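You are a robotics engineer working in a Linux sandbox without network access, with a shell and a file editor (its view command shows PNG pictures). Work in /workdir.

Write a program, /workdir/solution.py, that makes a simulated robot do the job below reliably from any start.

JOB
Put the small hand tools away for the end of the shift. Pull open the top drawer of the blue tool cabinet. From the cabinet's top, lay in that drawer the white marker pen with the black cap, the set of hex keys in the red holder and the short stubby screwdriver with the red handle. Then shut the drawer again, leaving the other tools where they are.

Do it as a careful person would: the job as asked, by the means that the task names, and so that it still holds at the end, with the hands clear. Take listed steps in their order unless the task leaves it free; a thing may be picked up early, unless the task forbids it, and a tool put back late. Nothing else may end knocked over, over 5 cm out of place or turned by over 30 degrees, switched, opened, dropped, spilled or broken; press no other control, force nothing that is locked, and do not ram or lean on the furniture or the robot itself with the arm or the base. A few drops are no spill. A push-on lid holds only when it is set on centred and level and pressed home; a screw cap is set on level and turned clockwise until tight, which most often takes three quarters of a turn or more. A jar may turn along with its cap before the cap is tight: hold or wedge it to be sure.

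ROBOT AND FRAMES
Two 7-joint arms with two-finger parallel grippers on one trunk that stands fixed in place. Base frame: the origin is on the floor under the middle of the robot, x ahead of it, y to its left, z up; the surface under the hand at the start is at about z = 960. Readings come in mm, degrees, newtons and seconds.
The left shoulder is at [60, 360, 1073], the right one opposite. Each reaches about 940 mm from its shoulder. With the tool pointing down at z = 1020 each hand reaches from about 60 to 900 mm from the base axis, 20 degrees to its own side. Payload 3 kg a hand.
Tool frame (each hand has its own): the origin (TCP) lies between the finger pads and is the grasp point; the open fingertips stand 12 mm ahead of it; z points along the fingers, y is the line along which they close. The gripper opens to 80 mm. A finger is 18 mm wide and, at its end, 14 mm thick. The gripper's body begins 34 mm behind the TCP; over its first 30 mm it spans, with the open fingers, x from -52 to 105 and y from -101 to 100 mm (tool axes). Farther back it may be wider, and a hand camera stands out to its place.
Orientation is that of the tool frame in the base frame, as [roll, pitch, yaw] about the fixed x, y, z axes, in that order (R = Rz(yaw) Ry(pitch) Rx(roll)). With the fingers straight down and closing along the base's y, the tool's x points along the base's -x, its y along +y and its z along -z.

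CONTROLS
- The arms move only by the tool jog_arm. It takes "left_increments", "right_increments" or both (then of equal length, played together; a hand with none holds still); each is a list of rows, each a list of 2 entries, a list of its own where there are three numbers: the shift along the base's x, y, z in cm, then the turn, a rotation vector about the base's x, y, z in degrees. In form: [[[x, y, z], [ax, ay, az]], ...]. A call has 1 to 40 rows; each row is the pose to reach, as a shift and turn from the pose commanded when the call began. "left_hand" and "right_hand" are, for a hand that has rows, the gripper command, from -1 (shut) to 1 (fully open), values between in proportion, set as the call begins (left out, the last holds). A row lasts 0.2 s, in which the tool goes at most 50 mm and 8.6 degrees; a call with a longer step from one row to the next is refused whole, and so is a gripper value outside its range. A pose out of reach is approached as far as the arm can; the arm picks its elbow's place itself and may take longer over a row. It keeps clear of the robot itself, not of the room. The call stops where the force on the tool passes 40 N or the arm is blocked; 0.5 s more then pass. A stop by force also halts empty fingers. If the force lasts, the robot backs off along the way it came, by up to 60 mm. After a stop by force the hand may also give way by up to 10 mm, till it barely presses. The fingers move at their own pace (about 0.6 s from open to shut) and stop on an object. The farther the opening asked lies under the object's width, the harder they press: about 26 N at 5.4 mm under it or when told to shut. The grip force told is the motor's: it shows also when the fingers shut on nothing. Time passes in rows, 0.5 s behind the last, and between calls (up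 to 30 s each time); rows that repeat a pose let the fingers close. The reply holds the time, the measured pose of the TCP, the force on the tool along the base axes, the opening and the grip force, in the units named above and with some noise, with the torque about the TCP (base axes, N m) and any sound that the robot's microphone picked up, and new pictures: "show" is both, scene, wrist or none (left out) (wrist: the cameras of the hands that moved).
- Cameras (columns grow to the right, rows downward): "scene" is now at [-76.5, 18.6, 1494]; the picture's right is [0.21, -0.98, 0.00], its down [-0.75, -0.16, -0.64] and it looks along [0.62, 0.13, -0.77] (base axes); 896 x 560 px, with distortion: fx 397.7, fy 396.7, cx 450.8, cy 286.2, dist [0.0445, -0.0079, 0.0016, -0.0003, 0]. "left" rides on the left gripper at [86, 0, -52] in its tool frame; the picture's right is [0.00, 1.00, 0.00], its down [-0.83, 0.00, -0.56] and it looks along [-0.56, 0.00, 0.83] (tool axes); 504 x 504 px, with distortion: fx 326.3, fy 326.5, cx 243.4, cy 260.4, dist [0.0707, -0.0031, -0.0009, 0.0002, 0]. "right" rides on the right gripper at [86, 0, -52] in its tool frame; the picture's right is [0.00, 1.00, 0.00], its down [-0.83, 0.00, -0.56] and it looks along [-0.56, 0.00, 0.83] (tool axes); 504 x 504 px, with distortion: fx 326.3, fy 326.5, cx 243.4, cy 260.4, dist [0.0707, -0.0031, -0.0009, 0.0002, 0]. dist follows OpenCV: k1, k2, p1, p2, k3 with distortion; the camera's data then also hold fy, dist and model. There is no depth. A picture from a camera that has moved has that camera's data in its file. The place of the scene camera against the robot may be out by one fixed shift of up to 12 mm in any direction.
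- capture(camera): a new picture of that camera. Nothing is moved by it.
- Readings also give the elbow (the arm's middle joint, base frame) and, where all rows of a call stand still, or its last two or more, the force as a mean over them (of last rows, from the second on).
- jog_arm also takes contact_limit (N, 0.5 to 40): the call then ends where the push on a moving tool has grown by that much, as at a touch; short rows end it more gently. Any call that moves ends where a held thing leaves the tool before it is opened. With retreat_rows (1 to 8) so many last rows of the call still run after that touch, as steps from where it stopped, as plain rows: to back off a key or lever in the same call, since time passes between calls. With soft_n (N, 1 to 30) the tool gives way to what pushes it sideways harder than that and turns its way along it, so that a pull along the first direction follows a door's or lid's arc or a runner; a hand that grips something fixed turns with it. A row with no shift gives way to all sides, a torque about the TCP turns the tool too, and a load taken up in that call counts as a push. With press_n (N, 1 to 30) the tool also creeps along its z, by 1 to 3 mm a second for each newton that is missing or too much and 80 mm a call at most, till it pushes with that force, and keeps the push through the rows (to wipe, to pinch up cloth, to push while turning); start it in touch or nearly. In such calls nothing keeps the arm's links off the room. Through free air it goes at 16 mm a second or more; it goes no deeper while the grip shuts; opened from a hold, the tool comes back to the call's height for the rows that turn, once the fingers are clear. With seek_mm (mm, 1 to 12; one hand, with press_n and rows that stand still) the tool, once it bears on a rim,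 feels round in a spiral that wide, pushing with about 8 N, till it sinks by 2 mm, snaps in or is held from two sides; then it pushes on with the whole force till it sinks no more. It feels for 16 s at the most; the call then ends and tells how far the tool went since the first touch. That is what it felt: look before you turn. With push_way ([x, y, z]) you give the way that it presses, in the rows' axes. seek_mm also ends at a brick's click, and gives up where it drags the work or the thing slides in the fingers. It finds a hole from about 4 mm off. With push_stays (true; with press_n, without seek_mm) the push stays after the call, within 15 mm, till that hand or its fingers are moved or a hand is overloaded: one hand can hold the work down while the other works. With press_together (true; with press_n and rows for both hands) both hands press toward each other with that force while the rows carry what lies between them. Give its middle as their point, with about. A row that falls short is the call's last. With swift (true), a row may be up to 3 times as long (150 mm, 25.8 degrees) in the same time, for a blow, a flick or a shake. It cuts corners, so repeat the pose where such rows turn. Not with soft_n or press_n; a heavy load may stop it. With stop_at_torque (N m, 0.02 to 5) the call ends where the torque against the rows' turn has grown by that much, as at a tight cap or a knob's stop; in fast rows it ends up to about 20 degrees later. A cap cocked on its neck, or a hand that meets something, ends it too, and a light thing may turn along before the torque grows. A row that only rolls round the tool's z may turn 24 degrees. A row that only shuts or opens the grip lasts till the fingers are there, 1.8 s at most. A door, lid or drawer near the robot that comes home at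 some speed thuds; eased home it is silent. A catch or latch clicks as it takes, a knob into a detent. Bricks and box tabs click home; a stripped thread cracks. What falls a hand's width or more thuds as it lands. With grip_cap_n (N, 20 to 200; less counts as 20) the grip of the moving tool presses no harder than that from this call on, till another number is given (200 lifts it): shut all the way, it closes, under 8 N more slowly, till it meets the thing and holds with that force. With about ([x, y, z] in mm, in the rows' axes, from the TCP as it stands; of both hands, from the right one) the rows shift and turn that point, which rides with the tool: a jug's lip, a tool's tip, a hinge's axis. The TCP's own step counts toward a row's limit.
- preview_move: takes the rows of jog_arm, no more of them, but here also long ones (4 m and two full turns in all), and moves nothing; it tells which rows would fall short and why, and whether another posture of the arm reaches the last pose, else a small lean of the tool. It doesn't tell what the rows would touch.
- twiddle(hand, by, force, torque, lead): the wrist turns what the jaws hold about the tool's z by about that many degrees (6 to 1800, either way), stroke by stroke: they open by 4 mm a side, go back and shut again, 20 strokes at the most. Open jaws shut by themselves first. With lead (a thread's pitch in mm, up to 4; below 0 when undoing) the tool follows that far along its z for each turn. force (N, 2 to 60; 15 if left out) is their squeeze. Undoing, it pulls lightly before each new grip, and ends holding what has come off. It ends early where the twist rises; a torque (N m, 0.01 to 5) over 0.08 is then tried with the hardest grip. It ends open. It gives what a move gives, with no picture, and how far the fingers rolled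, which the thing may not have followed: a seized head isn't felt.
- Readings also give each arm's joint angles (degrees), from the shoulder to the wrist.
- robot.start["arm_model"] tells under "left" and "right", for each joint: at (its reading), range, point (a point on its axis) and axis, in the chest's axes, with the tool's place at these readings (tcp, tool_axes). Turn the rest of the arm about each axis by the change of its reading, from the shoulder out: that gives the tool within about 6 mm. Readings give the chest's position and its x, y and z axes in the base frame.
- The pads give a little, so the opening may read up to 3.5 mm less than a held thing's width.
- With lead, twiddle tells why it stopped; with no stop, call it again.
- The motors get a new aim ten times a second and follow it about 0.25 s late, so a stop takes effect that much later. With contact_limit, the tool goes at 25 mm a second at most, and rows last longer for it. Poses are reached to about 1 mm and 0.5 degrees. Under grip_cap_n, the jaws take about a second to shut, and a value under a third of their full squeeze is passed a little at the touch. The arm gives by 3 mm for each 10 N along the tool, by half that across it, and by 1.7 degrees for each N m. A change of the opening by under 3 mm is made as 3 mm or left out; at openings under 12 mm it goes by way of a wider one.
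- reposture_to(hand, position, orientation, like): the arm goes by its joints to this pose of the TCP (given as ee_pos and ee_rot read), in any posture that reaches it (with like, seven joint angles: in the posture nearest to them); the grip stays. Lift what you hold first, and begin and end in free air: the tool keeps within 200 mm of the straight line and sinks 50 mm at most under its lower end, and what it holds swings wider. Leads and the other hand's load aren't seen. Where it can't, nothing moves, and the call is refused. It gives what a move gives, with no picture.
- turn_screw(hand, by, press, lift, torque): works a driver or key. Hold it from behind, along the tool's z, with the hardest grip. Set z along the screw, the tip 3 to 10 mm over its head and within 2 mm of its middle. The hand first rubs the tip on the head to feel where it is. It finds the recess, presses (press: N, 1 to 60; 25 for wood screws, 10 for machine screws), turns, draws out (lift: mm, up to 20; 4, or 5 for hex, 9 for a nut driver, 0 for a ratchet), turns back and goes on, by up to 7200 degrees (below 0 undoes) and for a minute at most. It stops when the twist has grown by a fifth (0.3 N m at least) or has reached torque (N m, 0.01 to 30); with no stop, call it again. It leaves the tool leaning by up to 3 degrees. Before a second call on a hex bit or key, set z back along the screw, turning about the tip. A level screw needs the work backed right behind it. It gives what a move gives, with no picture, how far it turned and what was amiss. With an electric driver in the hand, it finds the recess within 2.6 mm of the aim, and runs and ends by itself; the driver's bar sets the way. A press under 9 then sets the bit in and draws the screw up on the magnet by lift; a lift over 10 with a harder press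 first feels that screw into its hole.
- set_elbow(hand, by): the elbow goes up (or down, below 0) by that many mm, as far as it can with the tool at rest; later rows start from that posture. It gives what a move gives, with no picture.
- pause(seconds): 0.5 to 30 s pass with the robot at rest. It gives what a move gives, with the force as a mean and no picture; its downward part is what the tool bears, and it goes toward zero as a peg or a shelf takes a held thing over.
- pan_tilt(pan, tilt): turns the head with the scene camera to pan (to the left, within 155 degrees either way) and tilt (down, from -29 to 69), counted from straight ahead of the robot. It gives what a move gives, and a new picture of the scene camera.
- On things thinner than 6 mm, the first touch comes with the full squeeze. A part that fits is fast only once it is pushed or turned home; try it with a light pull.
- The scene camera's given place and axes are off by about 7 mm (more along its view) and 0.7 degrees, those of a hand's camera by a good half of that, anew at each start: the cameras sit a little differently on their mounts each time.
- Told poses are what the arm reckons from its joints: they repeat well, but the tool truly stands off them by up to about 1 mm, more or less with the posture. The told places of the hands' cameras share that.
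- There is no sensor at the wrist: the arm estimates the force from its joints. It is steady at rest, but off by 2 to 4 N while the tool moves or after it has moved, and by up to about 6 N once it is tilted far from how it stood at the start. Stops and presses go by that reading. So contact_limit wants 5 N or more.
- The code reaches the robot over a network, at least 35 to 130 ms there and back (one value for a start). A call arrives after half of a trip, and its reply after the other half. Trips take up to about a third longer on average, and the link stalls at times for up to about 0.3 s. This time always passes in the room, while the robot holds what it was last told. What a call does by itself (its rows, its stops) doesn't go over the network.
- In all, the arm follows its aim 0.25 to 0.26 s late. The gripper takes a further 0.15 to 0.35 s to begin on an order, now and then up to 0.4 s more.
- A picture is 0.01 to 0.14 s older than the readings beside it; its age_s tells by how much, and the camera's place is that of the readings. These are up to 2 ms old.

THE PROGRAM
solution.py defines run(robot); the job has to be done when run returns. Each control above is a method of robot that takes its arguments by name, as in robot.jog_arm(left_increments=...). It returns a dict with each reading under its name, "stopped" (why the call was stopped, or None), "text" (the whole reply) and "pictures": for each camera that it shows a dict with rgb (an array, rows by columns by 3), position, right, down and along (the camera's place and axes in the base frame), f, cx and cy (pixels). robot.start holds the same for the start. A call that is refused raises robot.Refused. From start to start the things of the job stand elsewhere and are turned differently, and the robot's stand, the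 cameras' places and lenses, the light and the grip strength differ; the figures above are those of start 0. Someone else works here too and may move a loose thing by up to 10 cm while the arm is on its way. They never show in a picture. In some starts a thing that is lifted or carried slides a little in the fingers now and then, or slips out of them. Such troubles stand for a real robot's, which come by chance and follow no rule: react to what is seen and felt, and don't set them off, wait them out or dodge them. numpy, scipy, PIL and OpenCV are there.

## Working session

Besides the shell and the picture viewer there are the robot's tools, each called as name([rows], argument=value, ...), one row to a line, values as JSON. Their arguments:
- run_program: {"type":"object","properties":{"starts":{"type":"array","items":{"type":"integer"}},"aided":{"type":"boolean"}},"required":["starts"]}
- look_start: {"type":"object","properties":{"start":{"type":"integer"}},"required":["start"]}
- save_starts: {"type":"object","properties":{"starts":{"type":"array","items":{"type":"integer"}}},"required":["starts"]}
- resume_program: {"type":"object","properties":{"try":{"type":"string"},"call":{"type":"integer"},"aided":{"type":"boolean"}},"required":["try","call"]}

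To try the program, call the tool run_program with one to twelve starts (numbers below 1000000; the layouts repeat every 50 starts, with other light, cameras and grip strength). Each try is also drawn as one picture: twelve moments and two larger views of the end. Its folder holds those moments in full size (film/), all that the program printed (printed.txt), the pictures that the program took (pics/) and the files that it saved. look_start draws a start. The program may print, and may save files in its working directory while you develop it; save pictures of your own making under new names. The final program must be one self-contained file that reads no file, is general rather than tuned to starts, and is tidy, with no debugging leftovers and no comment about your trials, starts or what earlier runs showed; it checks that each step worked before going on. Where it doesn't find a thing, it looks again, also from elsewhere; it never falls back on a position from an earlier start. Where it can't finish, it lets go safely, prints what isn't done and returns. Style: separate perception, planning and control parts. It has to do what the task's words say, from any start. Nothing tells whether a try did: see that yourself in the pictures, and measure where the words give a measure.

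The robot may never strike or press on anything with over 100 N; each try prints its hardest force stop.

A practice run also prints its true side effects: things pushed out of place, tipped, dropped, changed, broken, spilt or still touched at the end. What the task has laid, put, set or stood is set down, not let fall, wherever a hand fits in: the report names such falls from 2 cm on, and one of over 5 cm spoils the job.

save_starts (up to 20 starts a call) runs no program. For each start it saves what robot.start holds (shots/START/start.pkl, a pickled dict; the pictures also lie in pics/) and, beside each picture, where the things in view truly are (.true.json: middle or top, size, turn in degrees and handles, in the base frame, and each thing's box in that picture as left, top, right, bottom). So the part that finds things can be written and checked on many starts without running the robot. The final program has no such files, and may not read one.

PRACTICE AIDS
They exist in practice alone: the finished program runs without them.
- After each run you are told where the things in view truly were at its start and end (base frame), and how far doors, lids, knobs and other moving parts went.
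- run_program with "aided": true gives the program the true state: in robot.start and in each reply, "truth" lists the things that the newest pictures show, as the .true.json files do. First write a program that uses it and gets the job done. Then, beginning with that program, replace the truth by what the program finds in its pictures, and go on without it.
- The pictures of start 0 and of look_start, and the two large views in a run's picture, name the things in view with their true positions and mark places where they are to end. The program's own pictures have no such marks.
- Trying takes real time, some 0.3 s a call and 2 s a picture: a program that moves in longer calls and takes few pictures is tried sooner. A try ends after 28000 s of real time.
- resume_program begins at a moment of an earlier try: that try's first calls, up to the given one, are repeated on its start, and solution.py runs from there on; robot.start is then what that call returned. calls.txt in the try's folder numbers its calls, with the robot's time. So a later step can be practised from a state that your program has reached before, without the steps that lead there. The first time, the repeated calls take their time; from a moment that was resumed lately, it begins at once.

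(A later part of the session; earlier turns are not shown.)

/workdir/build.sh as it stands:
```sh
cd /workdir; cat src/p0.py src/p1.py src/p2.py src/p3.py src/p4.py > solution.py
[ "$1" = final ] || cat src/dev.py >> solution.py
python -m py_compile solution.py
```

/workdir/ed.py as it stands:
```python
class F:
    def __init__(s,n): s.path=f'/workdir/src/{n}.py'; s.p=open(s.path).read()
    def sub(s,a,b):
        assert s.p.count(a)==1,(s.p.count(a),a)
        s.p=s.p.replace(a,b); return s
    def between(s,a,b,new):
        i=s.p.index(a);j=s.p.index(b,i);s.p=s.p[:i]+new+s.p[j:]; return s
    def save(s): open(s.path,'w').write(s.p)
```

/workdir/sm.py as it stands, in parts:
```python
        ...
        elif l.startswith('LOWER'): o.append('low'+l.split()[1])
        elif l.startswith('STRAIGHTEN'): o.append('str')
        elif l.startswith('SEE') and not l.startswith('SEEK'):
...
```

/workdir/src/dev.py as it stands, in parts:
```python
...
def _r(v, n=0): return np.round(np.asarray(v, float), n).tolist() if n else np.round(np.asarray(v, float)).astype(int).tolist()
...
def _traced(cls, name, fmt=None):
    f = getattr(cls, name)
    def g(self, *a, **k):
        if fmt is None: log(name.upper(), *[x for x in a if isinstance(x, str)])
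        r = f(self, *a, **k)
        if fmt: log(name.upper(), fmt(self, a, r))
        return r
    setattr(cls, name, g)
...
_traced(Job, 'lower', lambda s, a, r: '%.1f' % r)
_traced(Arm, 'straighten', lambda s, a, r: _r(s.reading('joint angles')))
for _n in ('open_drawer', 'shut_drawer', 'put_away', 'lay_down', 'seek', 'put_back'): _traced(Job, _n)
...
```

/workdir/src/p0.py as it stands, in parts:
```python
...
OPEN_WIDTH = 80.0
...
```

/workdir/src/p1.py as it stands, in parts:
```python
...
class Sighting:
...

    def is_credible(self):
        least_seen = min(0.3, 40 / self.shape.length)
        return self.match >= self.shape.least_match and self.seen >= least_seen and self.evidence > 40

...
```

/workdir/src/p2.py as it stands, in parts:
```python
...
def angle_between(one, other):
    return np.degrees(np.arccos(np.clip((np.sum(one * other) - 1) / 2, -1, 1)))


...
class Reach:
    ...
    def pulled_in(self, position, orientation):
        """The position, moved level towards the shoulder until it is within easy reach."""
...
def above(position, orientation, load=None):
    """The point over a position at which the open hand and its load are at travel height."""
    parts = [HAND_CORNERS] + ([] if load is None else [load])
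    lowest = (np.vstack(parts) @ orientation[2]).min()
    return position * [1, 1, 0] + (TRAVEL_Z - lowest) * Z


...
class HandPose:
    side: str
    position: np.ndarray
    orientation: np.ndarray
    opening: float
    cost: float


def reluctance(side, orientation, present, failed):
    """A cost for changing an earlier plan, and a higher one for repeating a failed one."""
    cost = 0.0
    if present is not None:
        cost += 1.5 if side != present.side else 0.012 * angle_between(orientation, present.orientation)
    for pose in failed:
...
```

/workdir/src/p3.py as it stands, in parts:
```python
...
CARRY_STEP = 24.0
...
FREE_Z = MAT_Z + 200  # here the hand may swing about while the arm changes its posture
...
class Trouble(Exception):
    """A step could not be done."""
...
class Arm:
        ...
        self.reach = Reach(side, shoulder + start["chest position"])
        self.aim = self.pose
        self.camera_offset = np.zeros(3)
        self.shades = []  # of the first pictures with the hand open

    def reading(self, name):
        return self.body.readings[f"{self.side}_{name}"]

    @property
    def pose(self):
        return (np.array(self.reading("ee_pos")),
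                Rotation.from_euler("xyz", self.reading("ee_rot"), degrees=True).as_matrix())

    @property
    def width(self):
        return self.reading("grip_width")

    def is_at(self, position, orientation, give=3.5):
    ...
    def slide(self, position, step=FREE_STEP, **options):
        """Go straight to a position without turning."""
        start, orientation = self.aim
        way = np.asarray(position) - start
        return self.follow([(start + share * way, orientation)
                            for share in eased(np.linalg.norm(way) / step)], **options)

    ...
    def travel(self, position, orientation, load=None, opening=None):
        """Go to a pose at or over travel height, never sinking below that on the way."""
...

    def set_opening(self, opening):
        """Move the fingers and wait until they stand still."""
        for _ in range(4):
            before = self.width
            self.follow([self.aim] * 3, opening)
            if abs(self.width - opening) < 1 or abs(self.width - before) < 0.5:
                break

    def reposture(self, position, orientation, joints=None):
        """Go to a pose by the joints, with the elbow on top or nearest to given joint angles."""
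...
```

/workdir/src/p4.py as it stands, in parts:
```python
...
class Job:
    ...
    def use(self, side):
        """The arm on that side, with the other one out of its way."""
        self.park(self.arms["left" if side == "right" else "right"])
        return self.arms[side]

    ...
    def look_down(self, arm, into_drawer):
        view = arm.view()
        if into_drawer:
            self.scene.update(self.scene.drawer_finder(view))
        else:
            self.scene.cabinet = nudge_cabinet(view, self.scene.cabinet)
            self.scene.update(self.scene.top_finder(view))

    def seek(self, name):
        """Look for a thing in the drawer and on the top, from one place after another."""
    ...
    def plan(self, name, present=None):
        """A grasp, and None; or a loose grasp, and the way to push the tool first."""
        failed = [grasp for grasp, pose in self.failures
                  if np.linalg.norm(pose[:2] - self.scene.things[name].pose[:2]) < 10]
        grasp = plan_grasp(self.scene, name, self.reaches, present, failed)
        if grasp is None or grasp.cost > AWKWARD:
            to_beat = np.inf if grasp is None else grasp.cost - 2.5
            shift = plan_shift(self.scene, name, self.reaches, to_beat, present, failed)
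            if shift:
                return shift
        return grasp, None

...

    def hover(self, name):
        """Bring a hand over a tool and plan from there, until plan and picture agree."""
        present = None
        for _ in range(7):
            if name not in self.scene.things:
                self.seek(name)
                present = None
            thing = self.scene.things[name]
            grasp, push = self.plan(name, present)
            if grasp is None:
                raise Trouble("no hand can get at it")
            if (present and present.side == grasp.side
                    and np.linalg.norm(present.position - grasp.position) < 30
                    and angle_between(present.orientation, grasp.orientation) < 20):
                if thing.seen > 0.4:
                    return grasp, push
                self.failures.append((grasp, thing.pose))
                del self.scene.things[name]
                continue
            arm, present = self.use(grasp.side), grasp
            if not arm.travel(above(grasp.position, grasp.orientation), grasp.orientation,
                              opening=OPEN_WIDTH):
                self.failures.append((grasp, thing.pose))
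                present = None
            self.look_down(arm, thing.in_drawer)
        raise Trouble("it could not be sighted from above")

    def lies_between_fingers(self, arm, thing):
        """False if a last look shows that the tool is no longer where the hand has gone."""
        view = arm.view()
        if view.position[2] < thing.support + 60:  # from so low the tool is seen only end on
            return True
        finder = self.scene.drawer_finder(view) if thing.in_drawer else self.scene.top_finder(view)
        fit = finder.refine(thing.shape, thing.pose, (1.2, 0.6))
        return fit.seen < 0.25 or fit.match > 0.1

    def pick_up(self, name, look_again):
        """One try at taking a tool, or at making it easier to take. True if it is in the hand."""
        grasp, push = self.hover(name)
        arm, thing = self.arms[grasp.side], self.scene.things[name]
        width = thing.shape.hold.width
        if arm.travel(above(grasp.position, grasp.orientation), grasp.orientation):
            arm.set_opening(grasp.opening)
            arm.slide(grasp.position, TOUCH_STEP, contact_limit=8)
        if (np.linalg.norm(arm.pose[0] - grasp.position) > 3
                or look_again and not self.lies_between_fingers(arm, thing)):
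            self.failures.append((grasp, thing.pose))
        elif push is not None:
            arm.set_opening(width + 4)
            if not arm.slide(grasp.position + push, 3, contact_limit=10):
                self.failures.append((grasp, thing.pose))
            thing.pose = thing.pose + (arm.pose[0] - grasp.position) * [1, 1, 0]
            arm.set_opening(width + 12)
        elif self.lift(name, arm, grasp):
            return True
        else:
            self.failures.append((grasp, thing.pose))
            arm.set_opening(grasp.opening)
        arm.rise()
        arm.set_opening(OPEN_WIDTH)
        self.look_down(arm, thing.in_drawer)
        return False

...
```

run_program(starts=[60,57,71,73,79,83,67,70,74,80,84,56], aided=true)

```text
start 60: the program ran to its end; ended at 243 s after 96 calls; force stops 0; side effects: none; picture: runs/024_start60/film.png
truly, at the start (base frame, mm): top tool cabinet drawer middle [571.0, 50.0, 872.0], slid to 0.0 (shut 0.0, open 375.0); marker pen middle [585.0, -215.0, 969.0], turned 27.0 degrees; hex key set middle [844.0, -26.0, 974.0], turned 119.0 degrees; stubby screwdriver middle [805.0, -158.0, 976.0], turned -105.0 degrees; spirit level middle [639.0, 149.0, 986.0], turned -83.0 degrees; wire brush middle [488.0, 126.0, 980.0], turned -82.0 degrees; flat screwdriver middle [749.0, 193.0, 975.0], turned -95.0 degrees; hex key middle [509.0, 348.0, 962.0], turned 7.0 degrees
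truly, at the end (base frame, mm): top tool cabinet drawer middle [571.0, 50.0, 872.0], slid to -0.0 (shut 0.0, open 375.0); marker pen middle [570.0, 51.0, 861.0], turned 0.0 degrees; hex key set middle [622.0, -63.0, 866.0], turned -180.0 degrees; stubby screwdriver middle [580.0, 156.0, 869.0], turned -180.0 degrees; hex key middle [509.0, 348.0, 962.0], turned 7.0 degrees
truly, parts that move: top tool cabinet drawer slides from 0 (shut) to 375 (open) mm: 0 at the start, 0 to 249.4 on the way, -0 at the end; second tool cabinet drawer slides from 0 (shut) to 375 (open) mm: 0 at the start, 0 to 0 on the way, 0 at the end; third tool cabinet drawer slides from 0 (shut) to 375 (open) mm: 0 at the start, 0 to 0 on the way, 0 at the end; fourth tool cabinet drawer slides from 0 (shut) to 375 (open) mm: 0 at the start, 0 to 0 on the way, 0 at the end
The three tools are in the shut drawer.

start 57: the program ran to its end; ended at 353 s after 151 calls; force stops 0; side effects: none; picture: runs/024_start57/film.png
truly, at the start (base frame, mm): top tool cabinet drawer middle [621.0, 50.0, 872.0], slid to 0.0 (shut 0.0, open 375.0); marker pen middle [758.0, -268.0, 969.0], turned -177.0 degrees; hex key set middle [870.0, -220.0, 974.0], turned 179.0 degrees; stubby screwdriver middle [757.0, -220.0, 976.0], turned -5.0 degrees; spirit level middle [738.0, 118.0, 986.0], turned -83.0 degrees; wire brush middle [538.0, 126.0, 980.0], turned -82.0 degrees; flat screwdriver middle [847.0, 162.0, 975.0], turned -95.0 degrees; hex key middle [559.0, 348.0, 962.0], turned 7.0 degrees; second tool cabinet drawer middle [621.0, 50.0, 779.0], slid to 0.0 (shut 0.0, open 375.0)
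truly, at the end (base frame, mm): top tool cabinet drawer middle [621.0, 50.0, 872.0], slid to -0.0 (shut 0.0, open 375.0); marker pen middle [624.0, 152.0, 862.0], turned 179.0 degrees; hex key set middle [609.0, 49.0, 866.0], turned 0.0 degrees; stubby screwdriver middle [602.0, -51.0, 862.0], turned -177.0 degrees; hex key middle [559.0, 348.0, 962.0], turned 7.0 degrees
truly, parts that move: top tool cabinet drawer slides from 0 (shut) to 375 (open) mm: 0 at the start, 0 to 248.5 on the way, -0 at the end; second tool cabinet drawer slides from 0 (shut) to 375 (open) mm: 0 at the start, 0 to 0 on the way, 0 at the end; third tool cabinet drawer slides from 0 (shut) to 375 (open) mm: 0 at the start, 0 to 0 on the way, 0 at the end; fourth tool cabinet drawer slides from 0 (shut) to 375 (open) mm: 0 at the start, 0 to 0 on the way, 0 at the end
The three tools are in the shut drawer.

start 71: the program ran to its end; ended at 291 s after 123 calls; force stops 0; side effects: none; picture: runs/024_start71/film.png
truly, at the start (base frame, mm): top tool cabinet drawer middle [621.0, 100.0, 872.0], slid to 0.0 (shut 0.0, open 375.0); marker pen middle [544.0, -144.0, 969.0], turned -66.0 degrees; hex key set middle [691.0, -141.0, 974.0], turned -104.0 degrees; stubby screwdriver middle [868.0, -49.0, 976.0], turned -108.0 degrees; hex key middle [559.0, 398.0, 962.0], turned 7.0 degrees; spirit level middle [683.0, 199.0, 986.0], turned -83.0 degrees; wire brush middle [538.0, 176.0, 980.0], turned -83.0 degrees; flat screwdriver middle [792.0, 243.0, 975.0], turned -95.0 degrees
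truly, at the end (base frame, mm): top tool cabinet drawer middle [621.0, 100.0, 872.0], slid to -0.0 (shut 0.0, open 375.0); marker pen middle [628.0, 101.0, 861.0], turned 0.0 degrees; hex key set middle [608.0, -1.0, 866.0], turned 180.0 degrees; stubby screwdriver middle [646.0, 194.0, 868.0], turned -155.0 degrees; hex key middle [559.0, 398.0, 962.0], turned 7.0 degrees
truly, parts that move: top tool cabinet drawer slides from 0 (shut) to 375 (open) mm: 0 at the start, 0 to 249.3 on the way, -0 at the end; second tool cabinet drawer slides from 0 (shut) to 375 (open) mm: 0 at the start, 0 to 0 on the way, 0 at the end; third tool cabinet drawer slides from 0 (shut) to 375 (open) mm: 0 at the start, 0 to 0 on the way, 0 at the end; fourth tool cabinet drawer slides from 0 (shut) to 375 (open) mm: 0 at the start, 0 to 0 on the way, 0 at the end
The three tools are in the shut drawer.

start 73: the program ran to its end; ended at 238 s after 98 calls; force stops 0; side effects: none; picture: runs/024_start73/film.png
truly, at the start (base frame, mm): top tool cabinet drawer middle [571.0, 100.0, 872.0], slid to 0.0 (shut 0.0, open 375.0); marker pen middle [479.0, -116.0, 969.0], turned 78.0 degrees; hex key set middle [676.0, -135.0, 974.0], turned 9.0 degrees; stubby screwdriver middle [791.0, -92.0, 976.0], turned 2.0 degrees; spirit level middle [688.0, 164.0, 986.0], turned -83.0 degrees; wire brush middle [488.0, 176.0, 980.0], turned -83.0 degrees; hex key middle [509.0, 398.0, 962.0], turned 7.0 degrees; flat screwdriver middle [797.0, 208.0, 975.0], turned -95.0 degrees
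truly, at the end (base frame, mm): top tool cabinet drawer middle [571.0, 100.0, 872.0], slid to -0.0 (shut 0.0, open 375.0); marker pen middle [579.0, 0.0, 861.0], turned -180.0 degrees; hex key set middle [558.0, 101.0, 866.0], turned 0.0 degrees; stubby screwdriver middle [548.0, 203.0, 869.0], turned 179.0 degrees; hex key middle [509.0, 398.0, 962.0], turned 7.0 degrees
truly, parts that move: top tool cabinet drawer slides from 0 (shut) to 375 (open) mm: 0 at the start, 0 to 247.3 on the way, -0 at the end; second tool cabinet drawer slides from 0 (shut) to 375 (open) mm: 0 at the start, 0 to 0 on the way, 0 at the end; third tool cabinet drawer slides from 0 (shut) to 375 (open) mm: 0 at the start, 0 to 0 on the way, 0 at the end; fourth tool cabinet drawer slides from 0 (shut) to 375 (open) mm: 0 at the start, 0 to 0 on the way, 0 at the end
The three tools are in the shut drawer.

start 79: the program ran to its end; ended at 306 s after 128 calls; force stops 0; side effects: none; picture: runs/024_start79/film.png
truly, at the start (base frame, mm): top tool cabinet drawer middle [571.0, 50.0, 872.0], slid to 0.0 (shut 0.0, open 375.0); marker pen middle [610.0, 23.0, 969.0], turned 65.0 degrees; hex key set middle [817.0, -205.0, 974.0], turned 74.0 degrees; stubby screwdriver middle [844.0, -14.0, 976.0], turned -117.0 degrees; hex key middle [509.0, 348.0, 962.0], turned 7.0 degrees; wire brush middle [488.0, 126.0, 980.0], turned -82.0 degrees; spirit level middle [711.0, 149.0, 986.0], turned -83.0 degrees; flat screwdriver middle [820.0, 193.0, 975.0], turned -95.0 degrees
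truly, at the end (base frame, mm): top tool cabinet drawer middle [571.0, 50.0, 872.0], slid to -0.0 (shut 0.0, open 375.0); marker pen middle [577.0, 57.0, 861.0], turned 12.0 degrees; hex key set middle [602.0, 132.0, 866.0], turned 0.0 degrees; stubby screwdriver middle [645.0, -16.0, 861.0], turned -78.0 degrees; hex key middle [509.0, 348.0, 962.0], turned 7.0 degrees
truly, parts that move: top tool cabinet drawer slides from 0 (shut) to 375 (open) mm: 0 at the start, 0 to 247.5 on the way, -0 at the end; second tool cabinet drawer slides from 0 (shut) to 375 (open) mm: 0 at the start, 0 to 0 on the way, 0 at the end; third tool cabinet drawer slides from 0 (shut) to 375 (open) mm: 0 at the start, 0 to 0 on the way, 0 at the end; fourth tool cabinet drawer slides from 0 (shut) to 375 (open) mm: 0 at the start, 0 to 0 on the way, 0 at the end
The three tools are in the shut drawer.

start 83: the program ran to its end; ended at 244 s after 100 calls; force stops 0; side effects: none; picture: runs/024_start83/film.png
truly, at the start (base frame, mm): top tool cabinet drawer middle [571.0, 0.0, 872.0], slid to 0.0 (shut 0.0, open 375.0); marker pen middle [534.0, -187.0, 969.0], turned 65.0 degrees; hex key set middle [605.0, -191.0, 974.0], turned -88.0 degrees; stubby screwdriver middle [864.0, -86.0, 976.0], turned -86.0 degrees; wire brush middle [488.0, 76.0, 980.0], turned -82.0 degrees; spirit level middle [688.0, 65.0, 986.0], turned -83.0 degrees; hex key middle [509.0, 298.0, 962.0], turned 7.0 degrees; flat screwdriver middle [797.0, 109.0, 975.0], turned -95.0 degrees; second tool cabinet drawer middle [571.0, 0.0, 779.0], slid to 0.0 (shut 0.0, open 375.0)
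truly, at the end (base frame, mm): top tool cabinet drawer middle [571.0, 0.0, 872.0], slid to -0.0 (shut 0.0, open 375.0); marker pen middle [571.0, 2.0, 861.0], turned -180.0 degrees; hex key set middle [570.0, 102.0, 866.0], turned 180.0 degrees; stubby screwdriver middle [599.0, -78.0, 869.0], turned -151.0 degrees; hex key middle [509.0, 298.0, 962.0], turned 7.0 degrees
truly, parts that move: top tool cabinet drawer slides from 0 (shut) to 375 (open) mm: 0 at the start, 0 to 247.8 on the way, -0 at the end; second tool cabinet drawer slides from 0 (shut) to 375 (open) mm: 0 at the start, 0 to 0 on the way, 0 at the end; third tool cabinet drawer slides from 0 (shut) to 375 (open) mm: 0 at the start, 0 to 0 on the way, 0 at the end; fourth tool cabinet drawer slides from 0 (shut) to 375 (open) mm: 0 at the start, 0 to 0 on the way, 0 at the end
The three tools are in the shut drawer.

start 67: the program ran to its end; ended at 331 s after 136 calls; force stops 0; side effects: none; picture: runs/024_start67/film.png
truly, at the start (base frame, mm): top tool cabinet drawer middle [571.0, 0.0, 872.0], slid to 0.0 (shut 0.0, open 375.0); marker pen middle [541.0, -314.0, 969.0], turned 174.0 degrees; hex key set middle [793.0, -233.0, 974.0], turned -127.0 degrees; stubby screwdriver middle [844.0, -7.0, 976.0], turned -95.0 degrees; wire brush middle [488.0, 76.0, 980.0], turned -83.0 degrees; spirit level middle [649.0, 99.0, 986.0], turned -83.0 degrees; hex key middle [509.0, 298.0, 962.0], turned 7.0 degrees; flat screwdriver middle [759.0, 143.0, 975.0], turned -95.0 degrees
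truly, at the end (base frame, mm): top tool cabinet drawer middle [571.0, 0.0, 872.0], slid to -0.0 (shut 0.0, open 375.0); marker pen middle [573.0, 2.0, 861.0], turned 180.0 degrees; hex key set middle [587.0, 104.0, 866.0], turned 180.0 degrees; stubby screwdriver middle [619.0, -72.0, 869.0], turned 3.0 degrees; hex key middle [509.0, 298.0, 962.0], turned 7.0 degrees
truly, parts that move: top tool cabinet drawer slides from 0 (shut) to 375 (open) mm: 0 at the start, 0 to 247.6 on the way, -0 at the end; second tool cabinet drawer slides from 0 (shut) to 375 (open) mm: 0 at the start, 0 to 0 on the way, 0 at the end; third tool cabinet drawer slides from 0 (shut) to 375 (open) mm: 0 at the start, 0 to 0 on the way, 0 at the end; fourth tool cabinet drawer slides from 0 (shut) to 375 (open) mm: 0 at the start, 0 to 0 on the way, 0 at the end
The three tools are in the shut drawer.

start 70: the program ran to its end; ended at 268 s after 102 calls; force stops 0; side effects: none; picture: runs/024_start70/film.png
truly, at the start (base frame, mm): top tool cabinet drawer middle [621.0, 0.0, 872.0], slid to 0.0 (shut 0.0, open 375.0); marker pen middle [629.0, -297.0, 969.0], turned -18.0 degrees; hex key set middle [764.0, -183.0, 974.0], turned 166.0 degrees; stubby screwdriver middle [887.0, 72.0, 976.0], turned 125.0 degrees; wire brush middle [538.0, 76.0, 980.0], turned -82.0 degrees; hex key middle [559.0, 298.0, 962.0], turned 7.0 degrees; spirit level middle [676.0, 99.0, 986.0], turned -83.0 degrees; flat screwdriver middle [785.0, 143.0, 975.0], turned -95.0 degrees; second tool cabinet drawer middle [621.0, 0.0, 779.0], slid to 0.0 (shut 0.0, open 375.0)
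truly, at the end (base frame, mm): top tool cabinet drawer middle [621.0, 0.0, 872.0], slid to -0.0 (shut 0.0, open 375.0); marker pen middle [625.0, 0.0, 861.0], turned 0.0 degrees; hex key set middle [643.0, -101.0, 866.0], turned 0.0 degrees; stubby screwdriver middle [591.0, 76.0, 869.0], turned -22.0 degrees; hex key middle [559.0, 298.0, 962.0], turned 7.0 degrees
truly, parts that move: top tool cabinet drawer slides from 0 (shut) to 375 (open) mm: 0 at the start, 0 to 248.5 on the way, -0 at the end; second tool cabinet drawer slides from 0 (shut) to 375 (open) mm: 0 at the start, 0 to 0 on the way, 0 at the end; third tool cabinet drawer slides from 0 (shut) to 375 (open) mm: 0 at the start, 0 to 0 on the way, 0 at the end; fourth tool cabinet drawer slides from 0 (shut) to 375 (open) mm: 0 at the start, 0 to 0 on the way, 0 at the end
The three tools are in the shut drawer.

start 74: the program ran to its end; ended at 251 s after 103 calls; force stops 0; side effects: none; picture: runs/024_start74/film.png
truly, at the start (base frame, mm): top tool cabinet drawer middle [571.0, 0.0, 872.0], slid to 0.0 (shut 0.0, open 375.0); marker pen middle [575.0, -212.0, 969.0], turned -161.0 degrees; hex key set middle [726.0, -112.0, 974.0], turned 82.0 degrees; stubby screwdriver middle [832.0, -191.0, 976.0], turned -161.0 degrees; spirit level middle [645.0, 99.0, 986.0], turned -83.0 degrees; flat screwdriver middle [754.0, 143.0, 975.0], turned -95.0 degrees; wire brush middle [488.0, 76.0, 980.0], turned -83.0 degrees; hex key middle [509.0, 298.0, 962.0], turned 7.0 degrees
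truly, at the end (base frame, mm): top tool cabinet drawer middle [571.0, 0.0, 872.0], slid to -0.0 (shut 0.0, open 375.0); marker pen middle [576.0, 3.0, 861.0], turned 180.0 degrees; hex key set middle [575.0, 107.0, 866.0], turned 0.0 degrees; stubby screwdriver middle [600.0, -102.0, 869.0], turned 0.0 degrees; hex key middle [509.0, 298.0, 962.0], turned 7.0 degrees
truly, parts that move: top tool cabinet drawer slides from 0 (shut) to 375 (open) mm: 0 at the start, 0 to 248.8 on the way, -0 at the end; second tool cabinet drawer slides from 0 (shut) to 375 (open) mm: 0 at the start, 0 to 0 on the way, 0 at the end; third tool cabinet drawer slides from 0 (shut) to 375 (open) mm: 0 at the start, 0 to 0 on the way, 0 at the end; fourth tool cabinet drawer slides from 0 (shut) to 375 (open) mm: 0 at the start, 0 to 0 on the way, 0 at the end
The three tools are in the shut drawer.

start 80: the program ran to its end; ended at 233 s after 97 calls; force stops 0; side effects: none; picture: runs/024_start80/film.png
truly, at the start (base frame, mm): top tool cabinet drawer middle [571.0, 0.0, 872.0], slid to 0.0 (shut 0.0, open 375.0); marker pen middle [574.0, -200.0, 969.0], turned 11.0 degrees; hex key set middle [777.0, -139.0, 974.0], turned -95.0 degrees; stubby screwdriver middle [841.0, -112.0, 976.0], turned -92.0 degrees; hex key middle [509.0, 298.0, 962.0], turned 7.0 degrees; spirit level middle [688.0, 66.0, 986.0], turned -83.0 degrees; wire brush middle [488.0, 76.0, 980.0], turned -82.0 degrees; flat screwdriver middle [797.0, 110.0, 975.0], turned -95.0 degrees
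truly, at the end (base frame, mm): top tool cabinet drawer middle [571.0, 0.0, 872.0], slid to -0.0 (shut 0.0, open 375.0); marker pen middle [575.0, -8.0, 861.0], turned 0.0 degrees; hex key set middle [552.0, 109.0, 866.0], turned -166.0 degrees; stubby screwdriver middle [563.0, -98.0, 869.0], turned 2.0 degrees; hex key middle [509.0, 298.0, 962.0], turned 7.0 degrees
truly, parts that move: top tool cabinet drawer slides from 0 (shut) to 375 (open) mm: 0 at the start, 0 to 248 on the way, -0 at the end; second tool cabinet drawer slides from 0 (shut) to 375 (open) mm: 0 at the start, 0 to 0 on the way, 0 at the end; third tool cabinet drawer slides from 0 (shut) to 375 (open) mm: 0 at the start, 0 to 0 on the way, 0 at the end; fourth tool cabinet drawer slides from 0 (shut) to 375 (open) mm: 0 at the start, 0 to 0 on the way, 0 at the end
The three tools are in the shut drawer.

start 84: the program ran to its end; ended at 242 s after 103 calls; force stops 0; side effects: none; picture: runs/024_start84/film.png
truly, at the start (base frame, mm): top tool cabinet drawer middle [571.0, 150.0, 872.0], slid to 0.0 (shut 0.0, open 375.0); marker pen middle [590.0, -163.0, 969.0], turned 5.0 degrees; hex key set middle [759.0, -119.0, 974.0], turned 119.0 degrees; stubby screwdriver middle [852.0, -88.0, 976.0], turned -119.0 degrees; hex key middle [509.0, 448.0, 962.0], turned 7.0 degrees; wire brush middle [488.0, 226.0, 980.0], turned -83.0 degrees; spirit level middle [688.0, 216.0, 986.0], turned -83.0 degrees; flat screwdriver middle [797.0, 260.0, 975.0], turned -95.0 degrees; second tool cabinet drawer middle [571.0, 150.0, 779.0], slid to 0.0 (shut 0.0, open 375.0)
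truly, at the end (base frame, mm): top tool cabinet drawer middle [571.0, 150.0, 872.0], slid to -0.0 (shut 0.0, open 375.0); marker pen middle [579.0, 149.0, 861.0], turned -1.0 degrees; hex key set middle [552.0, 50.0, 866.0], turned 0.0 degrees; stubby screwdriver middle [693.0, 260.0, 861.0], turned 0.0 degrees; hex key middle [509.0, 448.0, 962.0], turned 7.0 degrees
truly, parts that move: top tool cabinet drawer slides from 0 (shut) to 375 (open) mm: 0 at the start, 0 to 248.8 on the way, -0 at the end; second tool cabinet drawer slides from 0 (shut) to 375 (open) mm: 0 at the start, 0 to 0 on the way, 0 at the end; third tool cabinet drawer slides from 0 (shut) to 375 (open) mm: 0 at the start, 0 to 0 on the way, 0 at the end; fourth tool cabinet drawer slides from 0 (shut) to 375 (open) mm: 0 at the start, 0 to 0 on the way, 0 at the end
The three tools are in the shut drawer.

start 56: the program ran to its end; ended at 227 s after 96 calls; force stops 0; side effects: none; picture: runs/024_start56/film.png
truly, at the start (base frame, mm): top tool cabinet drawer middle [571.0, 50.0, 872.0], slid to 0.0 (shut 0.0, open 375.0); marker pen middle [561.0, -143.0, 969.0], turned 44.0 degrees; hex key set middle [806.0, -220.0, 974.0], turned 132.0 degrees; stubby screwdriver middle [830.0, -81.0, 976.0], turned -155.0 degrees; spirit level middle [645.0, 149.0, 986.0], turned -83.0 degrees; wire brush middle [488.0, 126.0, 980.0], turned -83.0 degrees; hex key middle [509.0, 348.0, 962.0], turned 7.0 degrees; flat screwdriver middle [754.0, 193.0, 975.0], turned -95.0 degrees; second tool cabinet drawer middle [571.0, 50.0, 779.0], slid to 0.0 (shut 0.0, open 375.0)
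truly, at the end (base frame, mm): top tool cabinet drawer middle [571.0, 50.0, 872.0], slid to -0.0 (shut 0.0, open 375.0); marker pen middle [578.0, 48.0, 861.0], turned 0.0 degrees; hex key set middle [588.0, -53.0, 866.0], turned 0.0 degrees; stubby screwdriver middle [590.0, 151.0, 869.0], turned -177.0 degrees; hex key middle [509.0, 348.0, 962.0], turned 7.0 degrees
truly, parts that move: top tool cabinet drawer slides from 0 (shut) to 375 (open) mm: 0 at the start, 0 to 248.7 on the way, -0 at the end; second tool cabinet drawer slides from 0 (shut) to 375 (open) mm: 0 at the start, 0 to 0 on the way, 0 at the end; third tool cabinet drawer slides from 0 (shut) to 375 (open) mm: 0 at the start, 0 to 0 on the way, 0 at the end; fourth tool cabinet drawer slides from 0 (shut) to 375 (open) mm: 0 at the start, 0 to 0 on the way, 0 at the end
The three tools are in the shut drawer.
```

```bash
cd /workdir && python sm.py 24
```

```text
024_start56 
  MARK [r c1.1 p14] BOT3 m0.72 e[-1,0] low0.1 
  HEX [r c1.7 p14] BOT6 m0.83 e[-1,2] low0.2 
  STUB [r c3.3 p-28] BOT9 m0.57 e[1,2] low0.3 str str 
024_start57 noplan 
  HEX [r c2.4 p28] BOT4 m0.89 e[0,1] low0.2 
  STUB [r c4.0 p14 gap4] BOT7 m0.92 e[0,1] SLIP[654.5,-155.6,1053.6] str RESURVEY [r c1.2 p14] BOT12 m0.85 e[0,2] low-0.1 
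  MARK [r c2.2 p7 push[-2, 35, 0]] BOT15 m0.59 e[-1,-1] [r c1.6 p7 gap10] BOT18 m0.61 e[-1,0] SLIP[706.3,-148.5,1047.6] RESURVEY [r c1.4 p14] BOT23 m0.62 e[-2,2] low0.0 str 
024_start60 
  MARK [r c1.1 p14] BOT3 m0.58 e[-2,1] low1.7 
  HEX str [l c6.8 p-28 r8] BOT6 m0.21 e[0,2] low-0.9 
  STUB str [r c3.0 p-21] BOT9 m0.63 e[0,1] low2.6 str 
024_start67 
  MARK [r c1.6 p14 push[4, 35, 0]] BOT3 m0.54 e[-1,0] [r c1.0 p14] BOT6 m0.54 e[-1,0] low-0.1 
  HEX [r c2.1 p0] BOT9 m0.42 e[0,1] low0.1 
  STUB str [l c8.3 p21 r-18 push[-35, 4, 0]] BOT12 m0.63 e[1,0] [r c6.8 p-28 r-18 push[-34, 7, 0]] BOT15 m0.63 e[0,2] [l c4.2 p-21] BOT18 m0.87 e[-3,-3] low2.9 str str str 
024_start70 
  MARK [r c2.2 p14 gap10] BOT3 m0.58 e[-2,0] low0.1 
  HEX [r c1.7 p14] BOT6 m0.76 e[0,0] low0.4 
  STUB str [l c8.0 p42 k24] BOT9 m0.88 e[0,0] low-0.2 str str str 
024_start71 
  MARK [r c1.3 p14] BOT4 m0.75 e[-1,1] low-0.1 
  HEX [r c1.4 p14] BOT7 m0.70 e[0,1] low0.2 
  STUB [r c7.6 p-28 r-18 push[-19, 6, 0]] BOT15 m0.75 e[0,2] [r c9.4 p-28 r-6 k-24] BOT18 m0.76 e[0,1] low0.6 str 
024_start73 
  MARK str [l c4.1 p14 gap7] BOT3 m0.64 e[-2,4] low-0.1 
  HEX [r c1.3 p14] BOT6 m0.75 e[-3,-1] low0.1 str 
  STUB [r c2.1 p7] BOT9 m0.88 e[0,0] low0.1 str 
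024_start74 
  MARK [r c1.1 p14] BOT3 m0.67 e[-1,-1] low-0.2 
  HEX [r c1.9 p7] BOT8 m0.73 e[0,0] low-0.1 str 
  STUB [r c2.7 p21] BOT11 m0.93 e[1,0] low0.2 str 
024_start79 
  MARK [r c1.7 p7] BOT3 m0.66 e[0,0] low0.3 
  HEX SEE5:stub(-2,-9,13)m0.66 [r c2.7 p-14] BOT6 m-0.16 e[0,1] low0.5 str 
  STUB [r c8.3 p35 k-36 gap19] BOT9 m0.96 e[1,1] SLIP[549.2,-38.8,1061.3] str RESURVEY [l c3.4 p7 r-6 gap7 push[20, 3, 0]] BOT14 m0.91 e[2,0] [l c1.3 p14] BOT17 m0.93 e[3,3] SLIP[328.3,-48.4,1052.2] str str str 
024_start80 
  MARK [r c1.1 p14] BOT3 m0.68 e[-1,1] low-0.2 
  HEX [r c1.6 p14] BOT7 m0.72 e[0,2] SLIP[311.1,99.9,933.3] low61.9 
  STUB SHORT#61 str [r c5.7 p-28 r-6] BOT10 m0.53 e[-1,0] SHORT#70 str str low3.1 str str 
024_start83 
  MARK str [l c1.5 p14 gap10] BOT5 m0.69 e[-1,1] low4.7 
  HEX str [r c1.5 p7] BOT8 m0.59 e[0,1] SLIP[324.1,102.1,936.0] low64.6 
  STUB [r c8.8 p-28 r-6 k-24 gap19] BOT11 m0.69 e[-1,1] low0.7 
024_start84 
  MARK [r c1.8 p14 push[-3, 35, 0]] BOT3 m0.65 e[0,3] [r c1.2 p14] BOT6 m0.58 e[0,2] low3.3 
  HEX [r c1.6 p14] BOT9 m0.88 e[-2,3] low0.4 
  STUB [r c5.5 p-28 r-6 gap19] BOT12 m0.51 e[0,3] SLIP[373.1,253.2,960.1] low86.1 str str 
```

```bash
cd /workdir && grep -n "PUT_AWAY stubby" -A45 runs/024_start71/log.txt | cut -c1-230 | grep -v capture; echo; grep -n "PUT_AWAY stubby" -A30 runs/024_start80/log.txt | cut -c1-250 | grep -v capture
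```

```text
90:PUT_AWAY stubby screwdriver
91-PLAN right c9.9 p42 r-6 k-36 gap19 at[878.9, -22.4, 981.6] pushNone
92-  #63 t146.9 r n22 [643.2, 27.9, 1099.7] [-155, 2, -52] F[-2, 0, 1] w79.8 q[26, 14, 8, 104, 4, 37, -98]   
93-  #64 t150.8 r n16 [879.3, -22.6, 1052.5] [-172, -42, 30] F[-2, 1, 0] w79.8 q[7, 54, 24, 58, -2, 32, -197]   
95-SEE9 update top spir e[-2, 3, 180] m0.92 | wire e[3, 4, 1] m0.84 s0.8 | stub e[0, 1, 2] m0.64 | flat e[-2, 0, 0] m0.79 0.0s cab [489.5, 98.5, -0.1]
96-PLAN right c9.2 p-28 r-18 k0 gap14 at[869.4, -26.4, 989.8] push[-19, 6, 0]
97-  #66 t157.7 r n22 [869.2, -25.1, 1064.3] [-160, 27, -97] F[-1, -2, 2] w79.8 q[20, 53, 1, 48, 16, 48, -65]   
98-  #67 t158.4 r n1 [869.3, -25.5, 1064.0] [-160, 27, -97] F[-2, 0, 1] w79.8 q[20, 53, 1, 48, 16, 48, -65]   
100-SEE10 update top spir e[-2, 3, 180] m0.92 | wire e[3, 4, 1] m0.84 s0.8 | stub e[1, 2, -1] m0.83 | flat e[-2, 0, 0] m0.79 0.0s cab [492.0, 99.5, -0.1]
101-PLAN right c10.1 p42 r0 k-36 gap19 at[877.5, -21.9, 979.4] pushNone
102-  #69 t165.3 r n22 [877.4, -22.5, 1047.4] [180, -42, 35] F[0, 0, 2] w79.8 q[9, 52, 21, 62, -9, 27, -193]   
103-  #70 t166.1 r n1 [877.1, -22.1, 1047.3] [180, -42, 35] F[0, 0, 2] w79.8 q[9, 52, 21, 62, -9, 27, -193]   
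105-SEE11 update top spir e[-2, 3, 180] m0.92 | wire e[3, 4, 1] m0.84 s0.8 | stub e[0, 2, 2] m0.65 | flat e[-2, 0, 0] m0.79 0.0s cab [489.5, 96.0, -0.1]
106-PLAN right c9.2 p-28 r-18 k0 gap14 at[869.6, -25.9, 989.8] push[-19, 6, 0]
107-  #72 t172.8 r n22 [869.7, -25.5, 1062.3] [-160, 27, -97] F[0, -2, 2] w79.8 q[21, 54, -1, 48, 17, 49, -65]   
108-  #73 t173.6 r n1 [869.8, -25.6, 1062.7] [-160, 27, -97] F[0, -2, 2] w79.8 q[21, 54, -1, 48, 17, 49, -66]   
110-SEE12 update top spir e[-2, 3, 180] m0.92 | wire e[3, 4, 1] m0.84 s0.8 | stub e[0, 1, -3] m0.81 | flat e[-2, 0, 0] m0.79 0.0s cab [491.5, 97.5, -0.1]
111-PLAN right c9.9 p42 r0 k-36 gap19 at[877.2, -23.1, 979.4] pushNone
112-  #75 t180.6 r n22 [877.1, -23.4, 1047.3] [180, -42, 33] F[-1, 0, 2] w79.8 q[10, 51, 18, 62, -8, 27, -191]   
113-  #76 t181.3 r n1 [877.1, -23.3, 1047.4] [180, -42, 33] F[-1, 0, 2] w79.8 q[10, 51, 18, 62, -8, 27, -191]   
115-SEE13 update top spir e[-2, 3, 180] m0.92 | wire e[3, 4, 1] m0.84 s0.8 | stub e[0, 2, 1] m0.64 | flat e[-2, 0, 0] m0.79 0.0s cab [490.0, 97.0, -0.1]
116-PLAN right c9.3 p-28 r-18 k0 gap14 at[870.4, -26.0, 989.8] push[-19, 6, 0]
117-  #78 t188.4 r n22 [870.8, -26.7, 1063.3] [-160, 26, -97] F[-1, -1, 1] w79.8 q[21, 54, 0, 48, 16, 48, -65]   
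118-  #79 t189.1 r n1 [870.7, -26.6, 1063.4] [-160, 26, -97] F[-2, 0, 0] w79.8 q[21, 54, 0, 48, 16, 48, -65]   
120-SEE14 update top spir e[-2, 3, 180] m0.92 | wire e[3, 4, 1] m0.84 s0.8 | stub e[0, 2, 0] m0.82 | flat e[-2, 0, 0] m0.79 0.0s cab [491.5, 99.0, -0.1]
121-PLAN right c7.6 p-28 r-18 k0 gap14 at[870.7, -26.1, 989.8] push[-19, 6, 0]
122-  #81 t192.7 r n5 [870.8, -25.8, 1063.2] [-160, 26, -98] F[0, -1, 1] w79.8 q[21, 53, -1, 49, 16, 48, -64]   
123-  #82 t194.4 r n4 [870.8, -25.8, 1063.2] [-160, 26, -99] F[-1, 0, 1] w62.8 q[21, 53, -1, 49, 16, 48, -63]   
124-  #83 t198.6 r n18 [870.7, -25.5, 989.6] [-160, 26, -99] F[0, 0, 2] w62.8 q[22, 56, -2, 55, 20, 39, -67] cl8  
126-BOT15 stub True m0.75 s1.00 d[-1, -2, 4] e[0, 2]
127-  #85 t200.4 r n4 [870.7, -25.5, 989.6] [-160, 26, -99] F[0, 0, 2] w38.9 q[22, 56, -2, 55, 20, 39, -67]   
128-  #86 t202.9 r n10 [852.7, -19.9, 994.8] [-159, 26, -98] F[2, -1, 8] w39.5 q[24, 51, -2, 64, 20, 35, -67] cl10  
129-  #87 t205.1 r n4 [852.6, -19.7, 994.3] [-159, 26, -98] F[-1, 0, 2] w47.0 q[24, 51, -2, 64, 20, 35, -67]   
130-  #88 t206.7 r n5 [851.4, -19.4, 1059.0] [-160, 27, -99] F[0, -2, 1] w47.0 q[23, 48, -2, 59, 18, 43, -64]   
131-  #89 t208.4 r n4 [851.5, -19.4, 1059.0] [-160, 27, -99] F[0, -2, 1] w80.0 q[23, 48, -2, 59, 18, 43, -64]   
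133-SEE16 update top spir e[-2, 3, 180] m0.92 | wire e[3, 4, 1] m0.84 s0.8 | stub e[1, 1, 2] m0.80 | flat e[-2, 0, 0] m0.79 0.0s cab [492.0, 106.0, -0.1]
134-SEEK stubby screwdriver
135-PLAN right c10.1 p-28 r-6 k-36 gap14 at[862.8, -19.3, 981.8] pushNone

86:PUT_AWAY stubby screwdriver
87-PLAN right c6.2 p-28 r0 k-12 gap10 at[843.3, -85.3, 982.0] pushNone
88-  #59 t140.6 r n19 [843.7, -84.9, 1046.9] [-180, 28, -112] F[-2, 2, 0] w80.0 q[164, -74, -98, 52, -57, 70, -36]   
90-SEE9 update top spir e[1, 2, -180] m0.94 | wire e[4, 0, 1] m0.91 s0.8 | stub e[-1, 0, -6] m0.82 | flat e[0, -1, 0] m0.83 0.0s cab [440.2, 3.2, 0.4]
91-PLAN right c5.7 p-28 r-6 k0 gap14 at[843.3, -84.8, 982.0] pushNone
92-  #61 t142.6 r n8 [842.7, -84.9, 1055.8] [-180, 28, -112] F[-1, 1, -1] w80.0 q[164, -76, -92, 51, -62, 73, -35]   right hand out of reach, approached as far as the arm can: row 2 (row 2: joint 1 at its end (1 is at the shoulder); short by 14.0 mm 
93-STRAIGHTEN [164, -76, -92, 51, -62, 73, -35]
94-  #62 t144.3 r n6 [841.9, -85.8, 1052.8] [-174, 28, -96] F[-2, 2, -2] w80.0 q[164, -78, -91, 50, -62, 74, -50]   
95-  #63 t146.1 r n4 [841.9, -85.9, 1052.8] [-174, 28, -96] F[-2, 2, -2] w63.1 q[164, -78, -91, 50, -62, 74, -50]   
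96-  #64 t150.3 r n18 [842.2, -85.6, 981.8] [-174, 28, -96] F[0, 1, -2] w63.1 q[161, -82, -94, 56, -64, 68, -49] cl8  
98-BOT10 stub True m0.53 s1.00 d[1, 4, -2] e[-1, 0]
99-  #66 t152.1 r n4 [842.2, -85.6, 982.0] [-174, 28, -96] F[0, 1, -2] w35.9 q[161, -82, -94, 56, -64, 68, -49]   
100-  #67 t153.5 r n4 [842.2, -85.6, 982.0] [-174, 28, -96] F[0, 1, -2] w35.9 q[161, -82, -94, 56, -64, 68, -49]   
101-  #68 t155.4 r n7 [842.4, -85.8, 989.8] [-174, 28, -96] F[-1, 0, -3] w35.9 q[161, -82, -94, 56, -64, 68, -49]   
102-  #69 t157.2 r n6 [841.9, -85.9, 1056.1] [-174, 28, -96] F[0, 1, -3] w35.9 q[164, -77, -92, 50, -62, 74, -50]   
103-LAY_DOWN
104-  #70 t158.8 r n8 [841.2, -86.9, 1063.7] [-173, 28, -96] F[-1, 2, -3] w35.9 q[164, -77, -91, 50, -62, 74, -50]   right hand out of reach, approached as far as the arm can: row 2 (row 2: joint 1 at its end (1 is at the shoulder); short by 13.0 mm 
105-STRAIGHTEN [164, -77, -91, 50, -62, 74, -50]
106-  #71 t163.8 r n22 [451.8, -98.6, 1055.3] [180, 28, 0] F[1, 0, -2] w35.9 q[136, -78, -75, 111, -45, 108, -103]   
107-  #72 t164.5 r n1 [451.9, -98.6, 1055.3] [180, 28, 0] F[1, 0, -2] w35.9 q[137, -78, -75, 111, -45, 108, -103]   
108-  #73 t166.7 r n8 [452.1, -98.6, 1160.2] [180, 28, 0] F[0, 1, -2] w35.9 q[140, -72, -68, 100, -38, 116, -101]   
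109-  #74 t170.7 r n0 [452.3, -98.9, 1159.8] [180, 28, 0] F[0, 1, -1] w34.3 q[37, 0, -9, 103, 13, 102, -153]   
110-STRAIGHTEN [37, 0, -9, 103, 13, 102, -153]
111-  #75 t173.6 r n12 [289.7, -99.4, 1055.8] [180, 28, 0] F[1, 0, -2] w34.3 q[41, -21, -2, 141, 17, 82, -147]   
112-  #76 t177.0 r n14 [289.7, -100.0, 934.3] [180, 28, 0] F[0, 1, -1] w34.3 q[42, -9, -1, 150, 20, 63, -153]   
113-  #77 t180.2 r n13 [289.9, -100.1, 885.9] [180, 28, 0] F[1, 0, -2] w34.3 q[42, -2, -1, 151, 22, 56, -156] cl8  
114-  #78 t182.3 r n12 [289.5, -99.9, 877.2] [180, 28, 0] F[1, 0, 0] w34.3 q[42, -1, 0, 151, 22, 54, -156] cl6 STOP stopped in row 8 (right hand): the force on the tool changed by as much as was asked; the commanded pose now lies on the row's line, a
115-LOWER 3.1
116-  #79 t184.1 r n4 [289.5, -99.9, 877.2] [180, 28, 0] F[1, 0, 0] w51.4 q[42, -1, 0, 151, 22, 54, -156]   
```

```bash
cd /workdir && python - <<'EOF'
from ed import F
F('p3').between('    @property\n    def swing','    def set_opening','''    def approach(self, position, orientation):
        """Travel with the hand open. A long way is made by the joints, so the elbow stays on top."""
        if np.linalg.norm(position - self.aim[0]) > 250:
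            self.straighten((self.reach.pulled_in(np.r_[position[:2], FREE_Z], orientation), orientation))
        return self.travel(position, orientation, opening=OPEN_WIDTH)

    @property
    def swing(self):
        """How far the elbow has swung aside."""
        return abs(self.reading("joint angles")[2])

    def straighten(self, goal=None):
        """Go up into free air and bring the elbow on top, there or at a goal, if that can be done."""
        if self.aim[0][2] < FREE_Z:
            self.slide(np.r_[self.aim[0][:2], FREE_Z], CARRY_STEP)
        if self.aim[0][2] > FREE_Z - 70:
            with contextlib.suppress(Trouble):
                self.reposture(*(goal or self.aim))

''').save()
F('p2').sub('''    cost: float


def reluctance''','''    cost: float

    def is_near(self, other):
        return (self.side == other.side and np.linalg.norm(self.position - other.position) < 30
                and angle_between(self.orientation, other.orientation) < 20)


def reluctance''').save()
F('p1').sub('''    def is_credible(self):''','''    def is_near(self, pose):
        return np.linalg.norm(self.pose[:2] - pose[:2]) < 10

    def is_credible(self):''').save()
F('p4').between('    def hover(self','    def lies_between','''    def hover(self, name):
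        """Bring a hand over a tool and plan from there, until plan and pictures agree."""
        present, agreeing = None, 0
        for _ in range(8):
            if name not in self.scene.things:
                self.seek(name)
                present = None
            thing = self.scene.things[name]
            grasp, push = self.plan(name, present)
            if grasp is None:
                raise Trouble("no hand can get at it")
            if present and (grasp.is_near(present) or agreeing >= 3):
                if thing.seen > 0.4:
                    return grasp, push
                self.failures.append((grasp, thing.pose))
                del self.scene.things[name]
                continue
            arm, present = self.use(grasp.side), grasp
            if not arm.approach(above(grasp.position, grasp.orientation), grasp.orientation):
                self.failures.append((grasp, thing.pose))
                present = None
            self.look_down(arm, thing.in_drawer)
            now = self.scene.things.get(name)
            agreeing = agreeing + 1 if now and now.is_near(thing.pose) else 0
        raise Trouble("it could not be sighted from above")

''').sub("""        failed = [grasp for grasp, pose in self.failures
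                  if np.linalg.norm(pose[:2] - self.scene.things[name].pose[:2]) < 10]
""","""        failed = [grasp for grasp, pose in self.failures if self.scene.things[name].is_near(pose)]
""").sub("arm, thing = self.arms[grasp.side], self.scene.things[name]","arm, thing = self.use(grasp.side), self.scene.things[name]"
).sub("        if arm.travel(above(grasp.position, grasp.orientation), grasp.orientation):\n            arm.set_opening(grasp.opening)",
"        if arm.approach(above(grasp.position, grasp.orientation), grasp.orientation):\n            arm.set_opening(grasp.opening)").save()
F('dev').sub("_traced(Arm, 'straighten', lambda s, a, r: _r(s.reading('joint angles')))","_traced(Arm, 'straighten', lambda s, a, r: ('goal ' if a else '') + str(_r(s.reading('joint angles'))))").save()
p=open('sm.py').read().replace("elif l.startswith('STRAIGHTEN'): o.append('str')","elif l.startswith('STRAIGHTEN') and 'goal' not in l: o.append('str')");open('sm.py','w').write(p)
EOF
sh build.sh && echo ok
```

```text
ok
```

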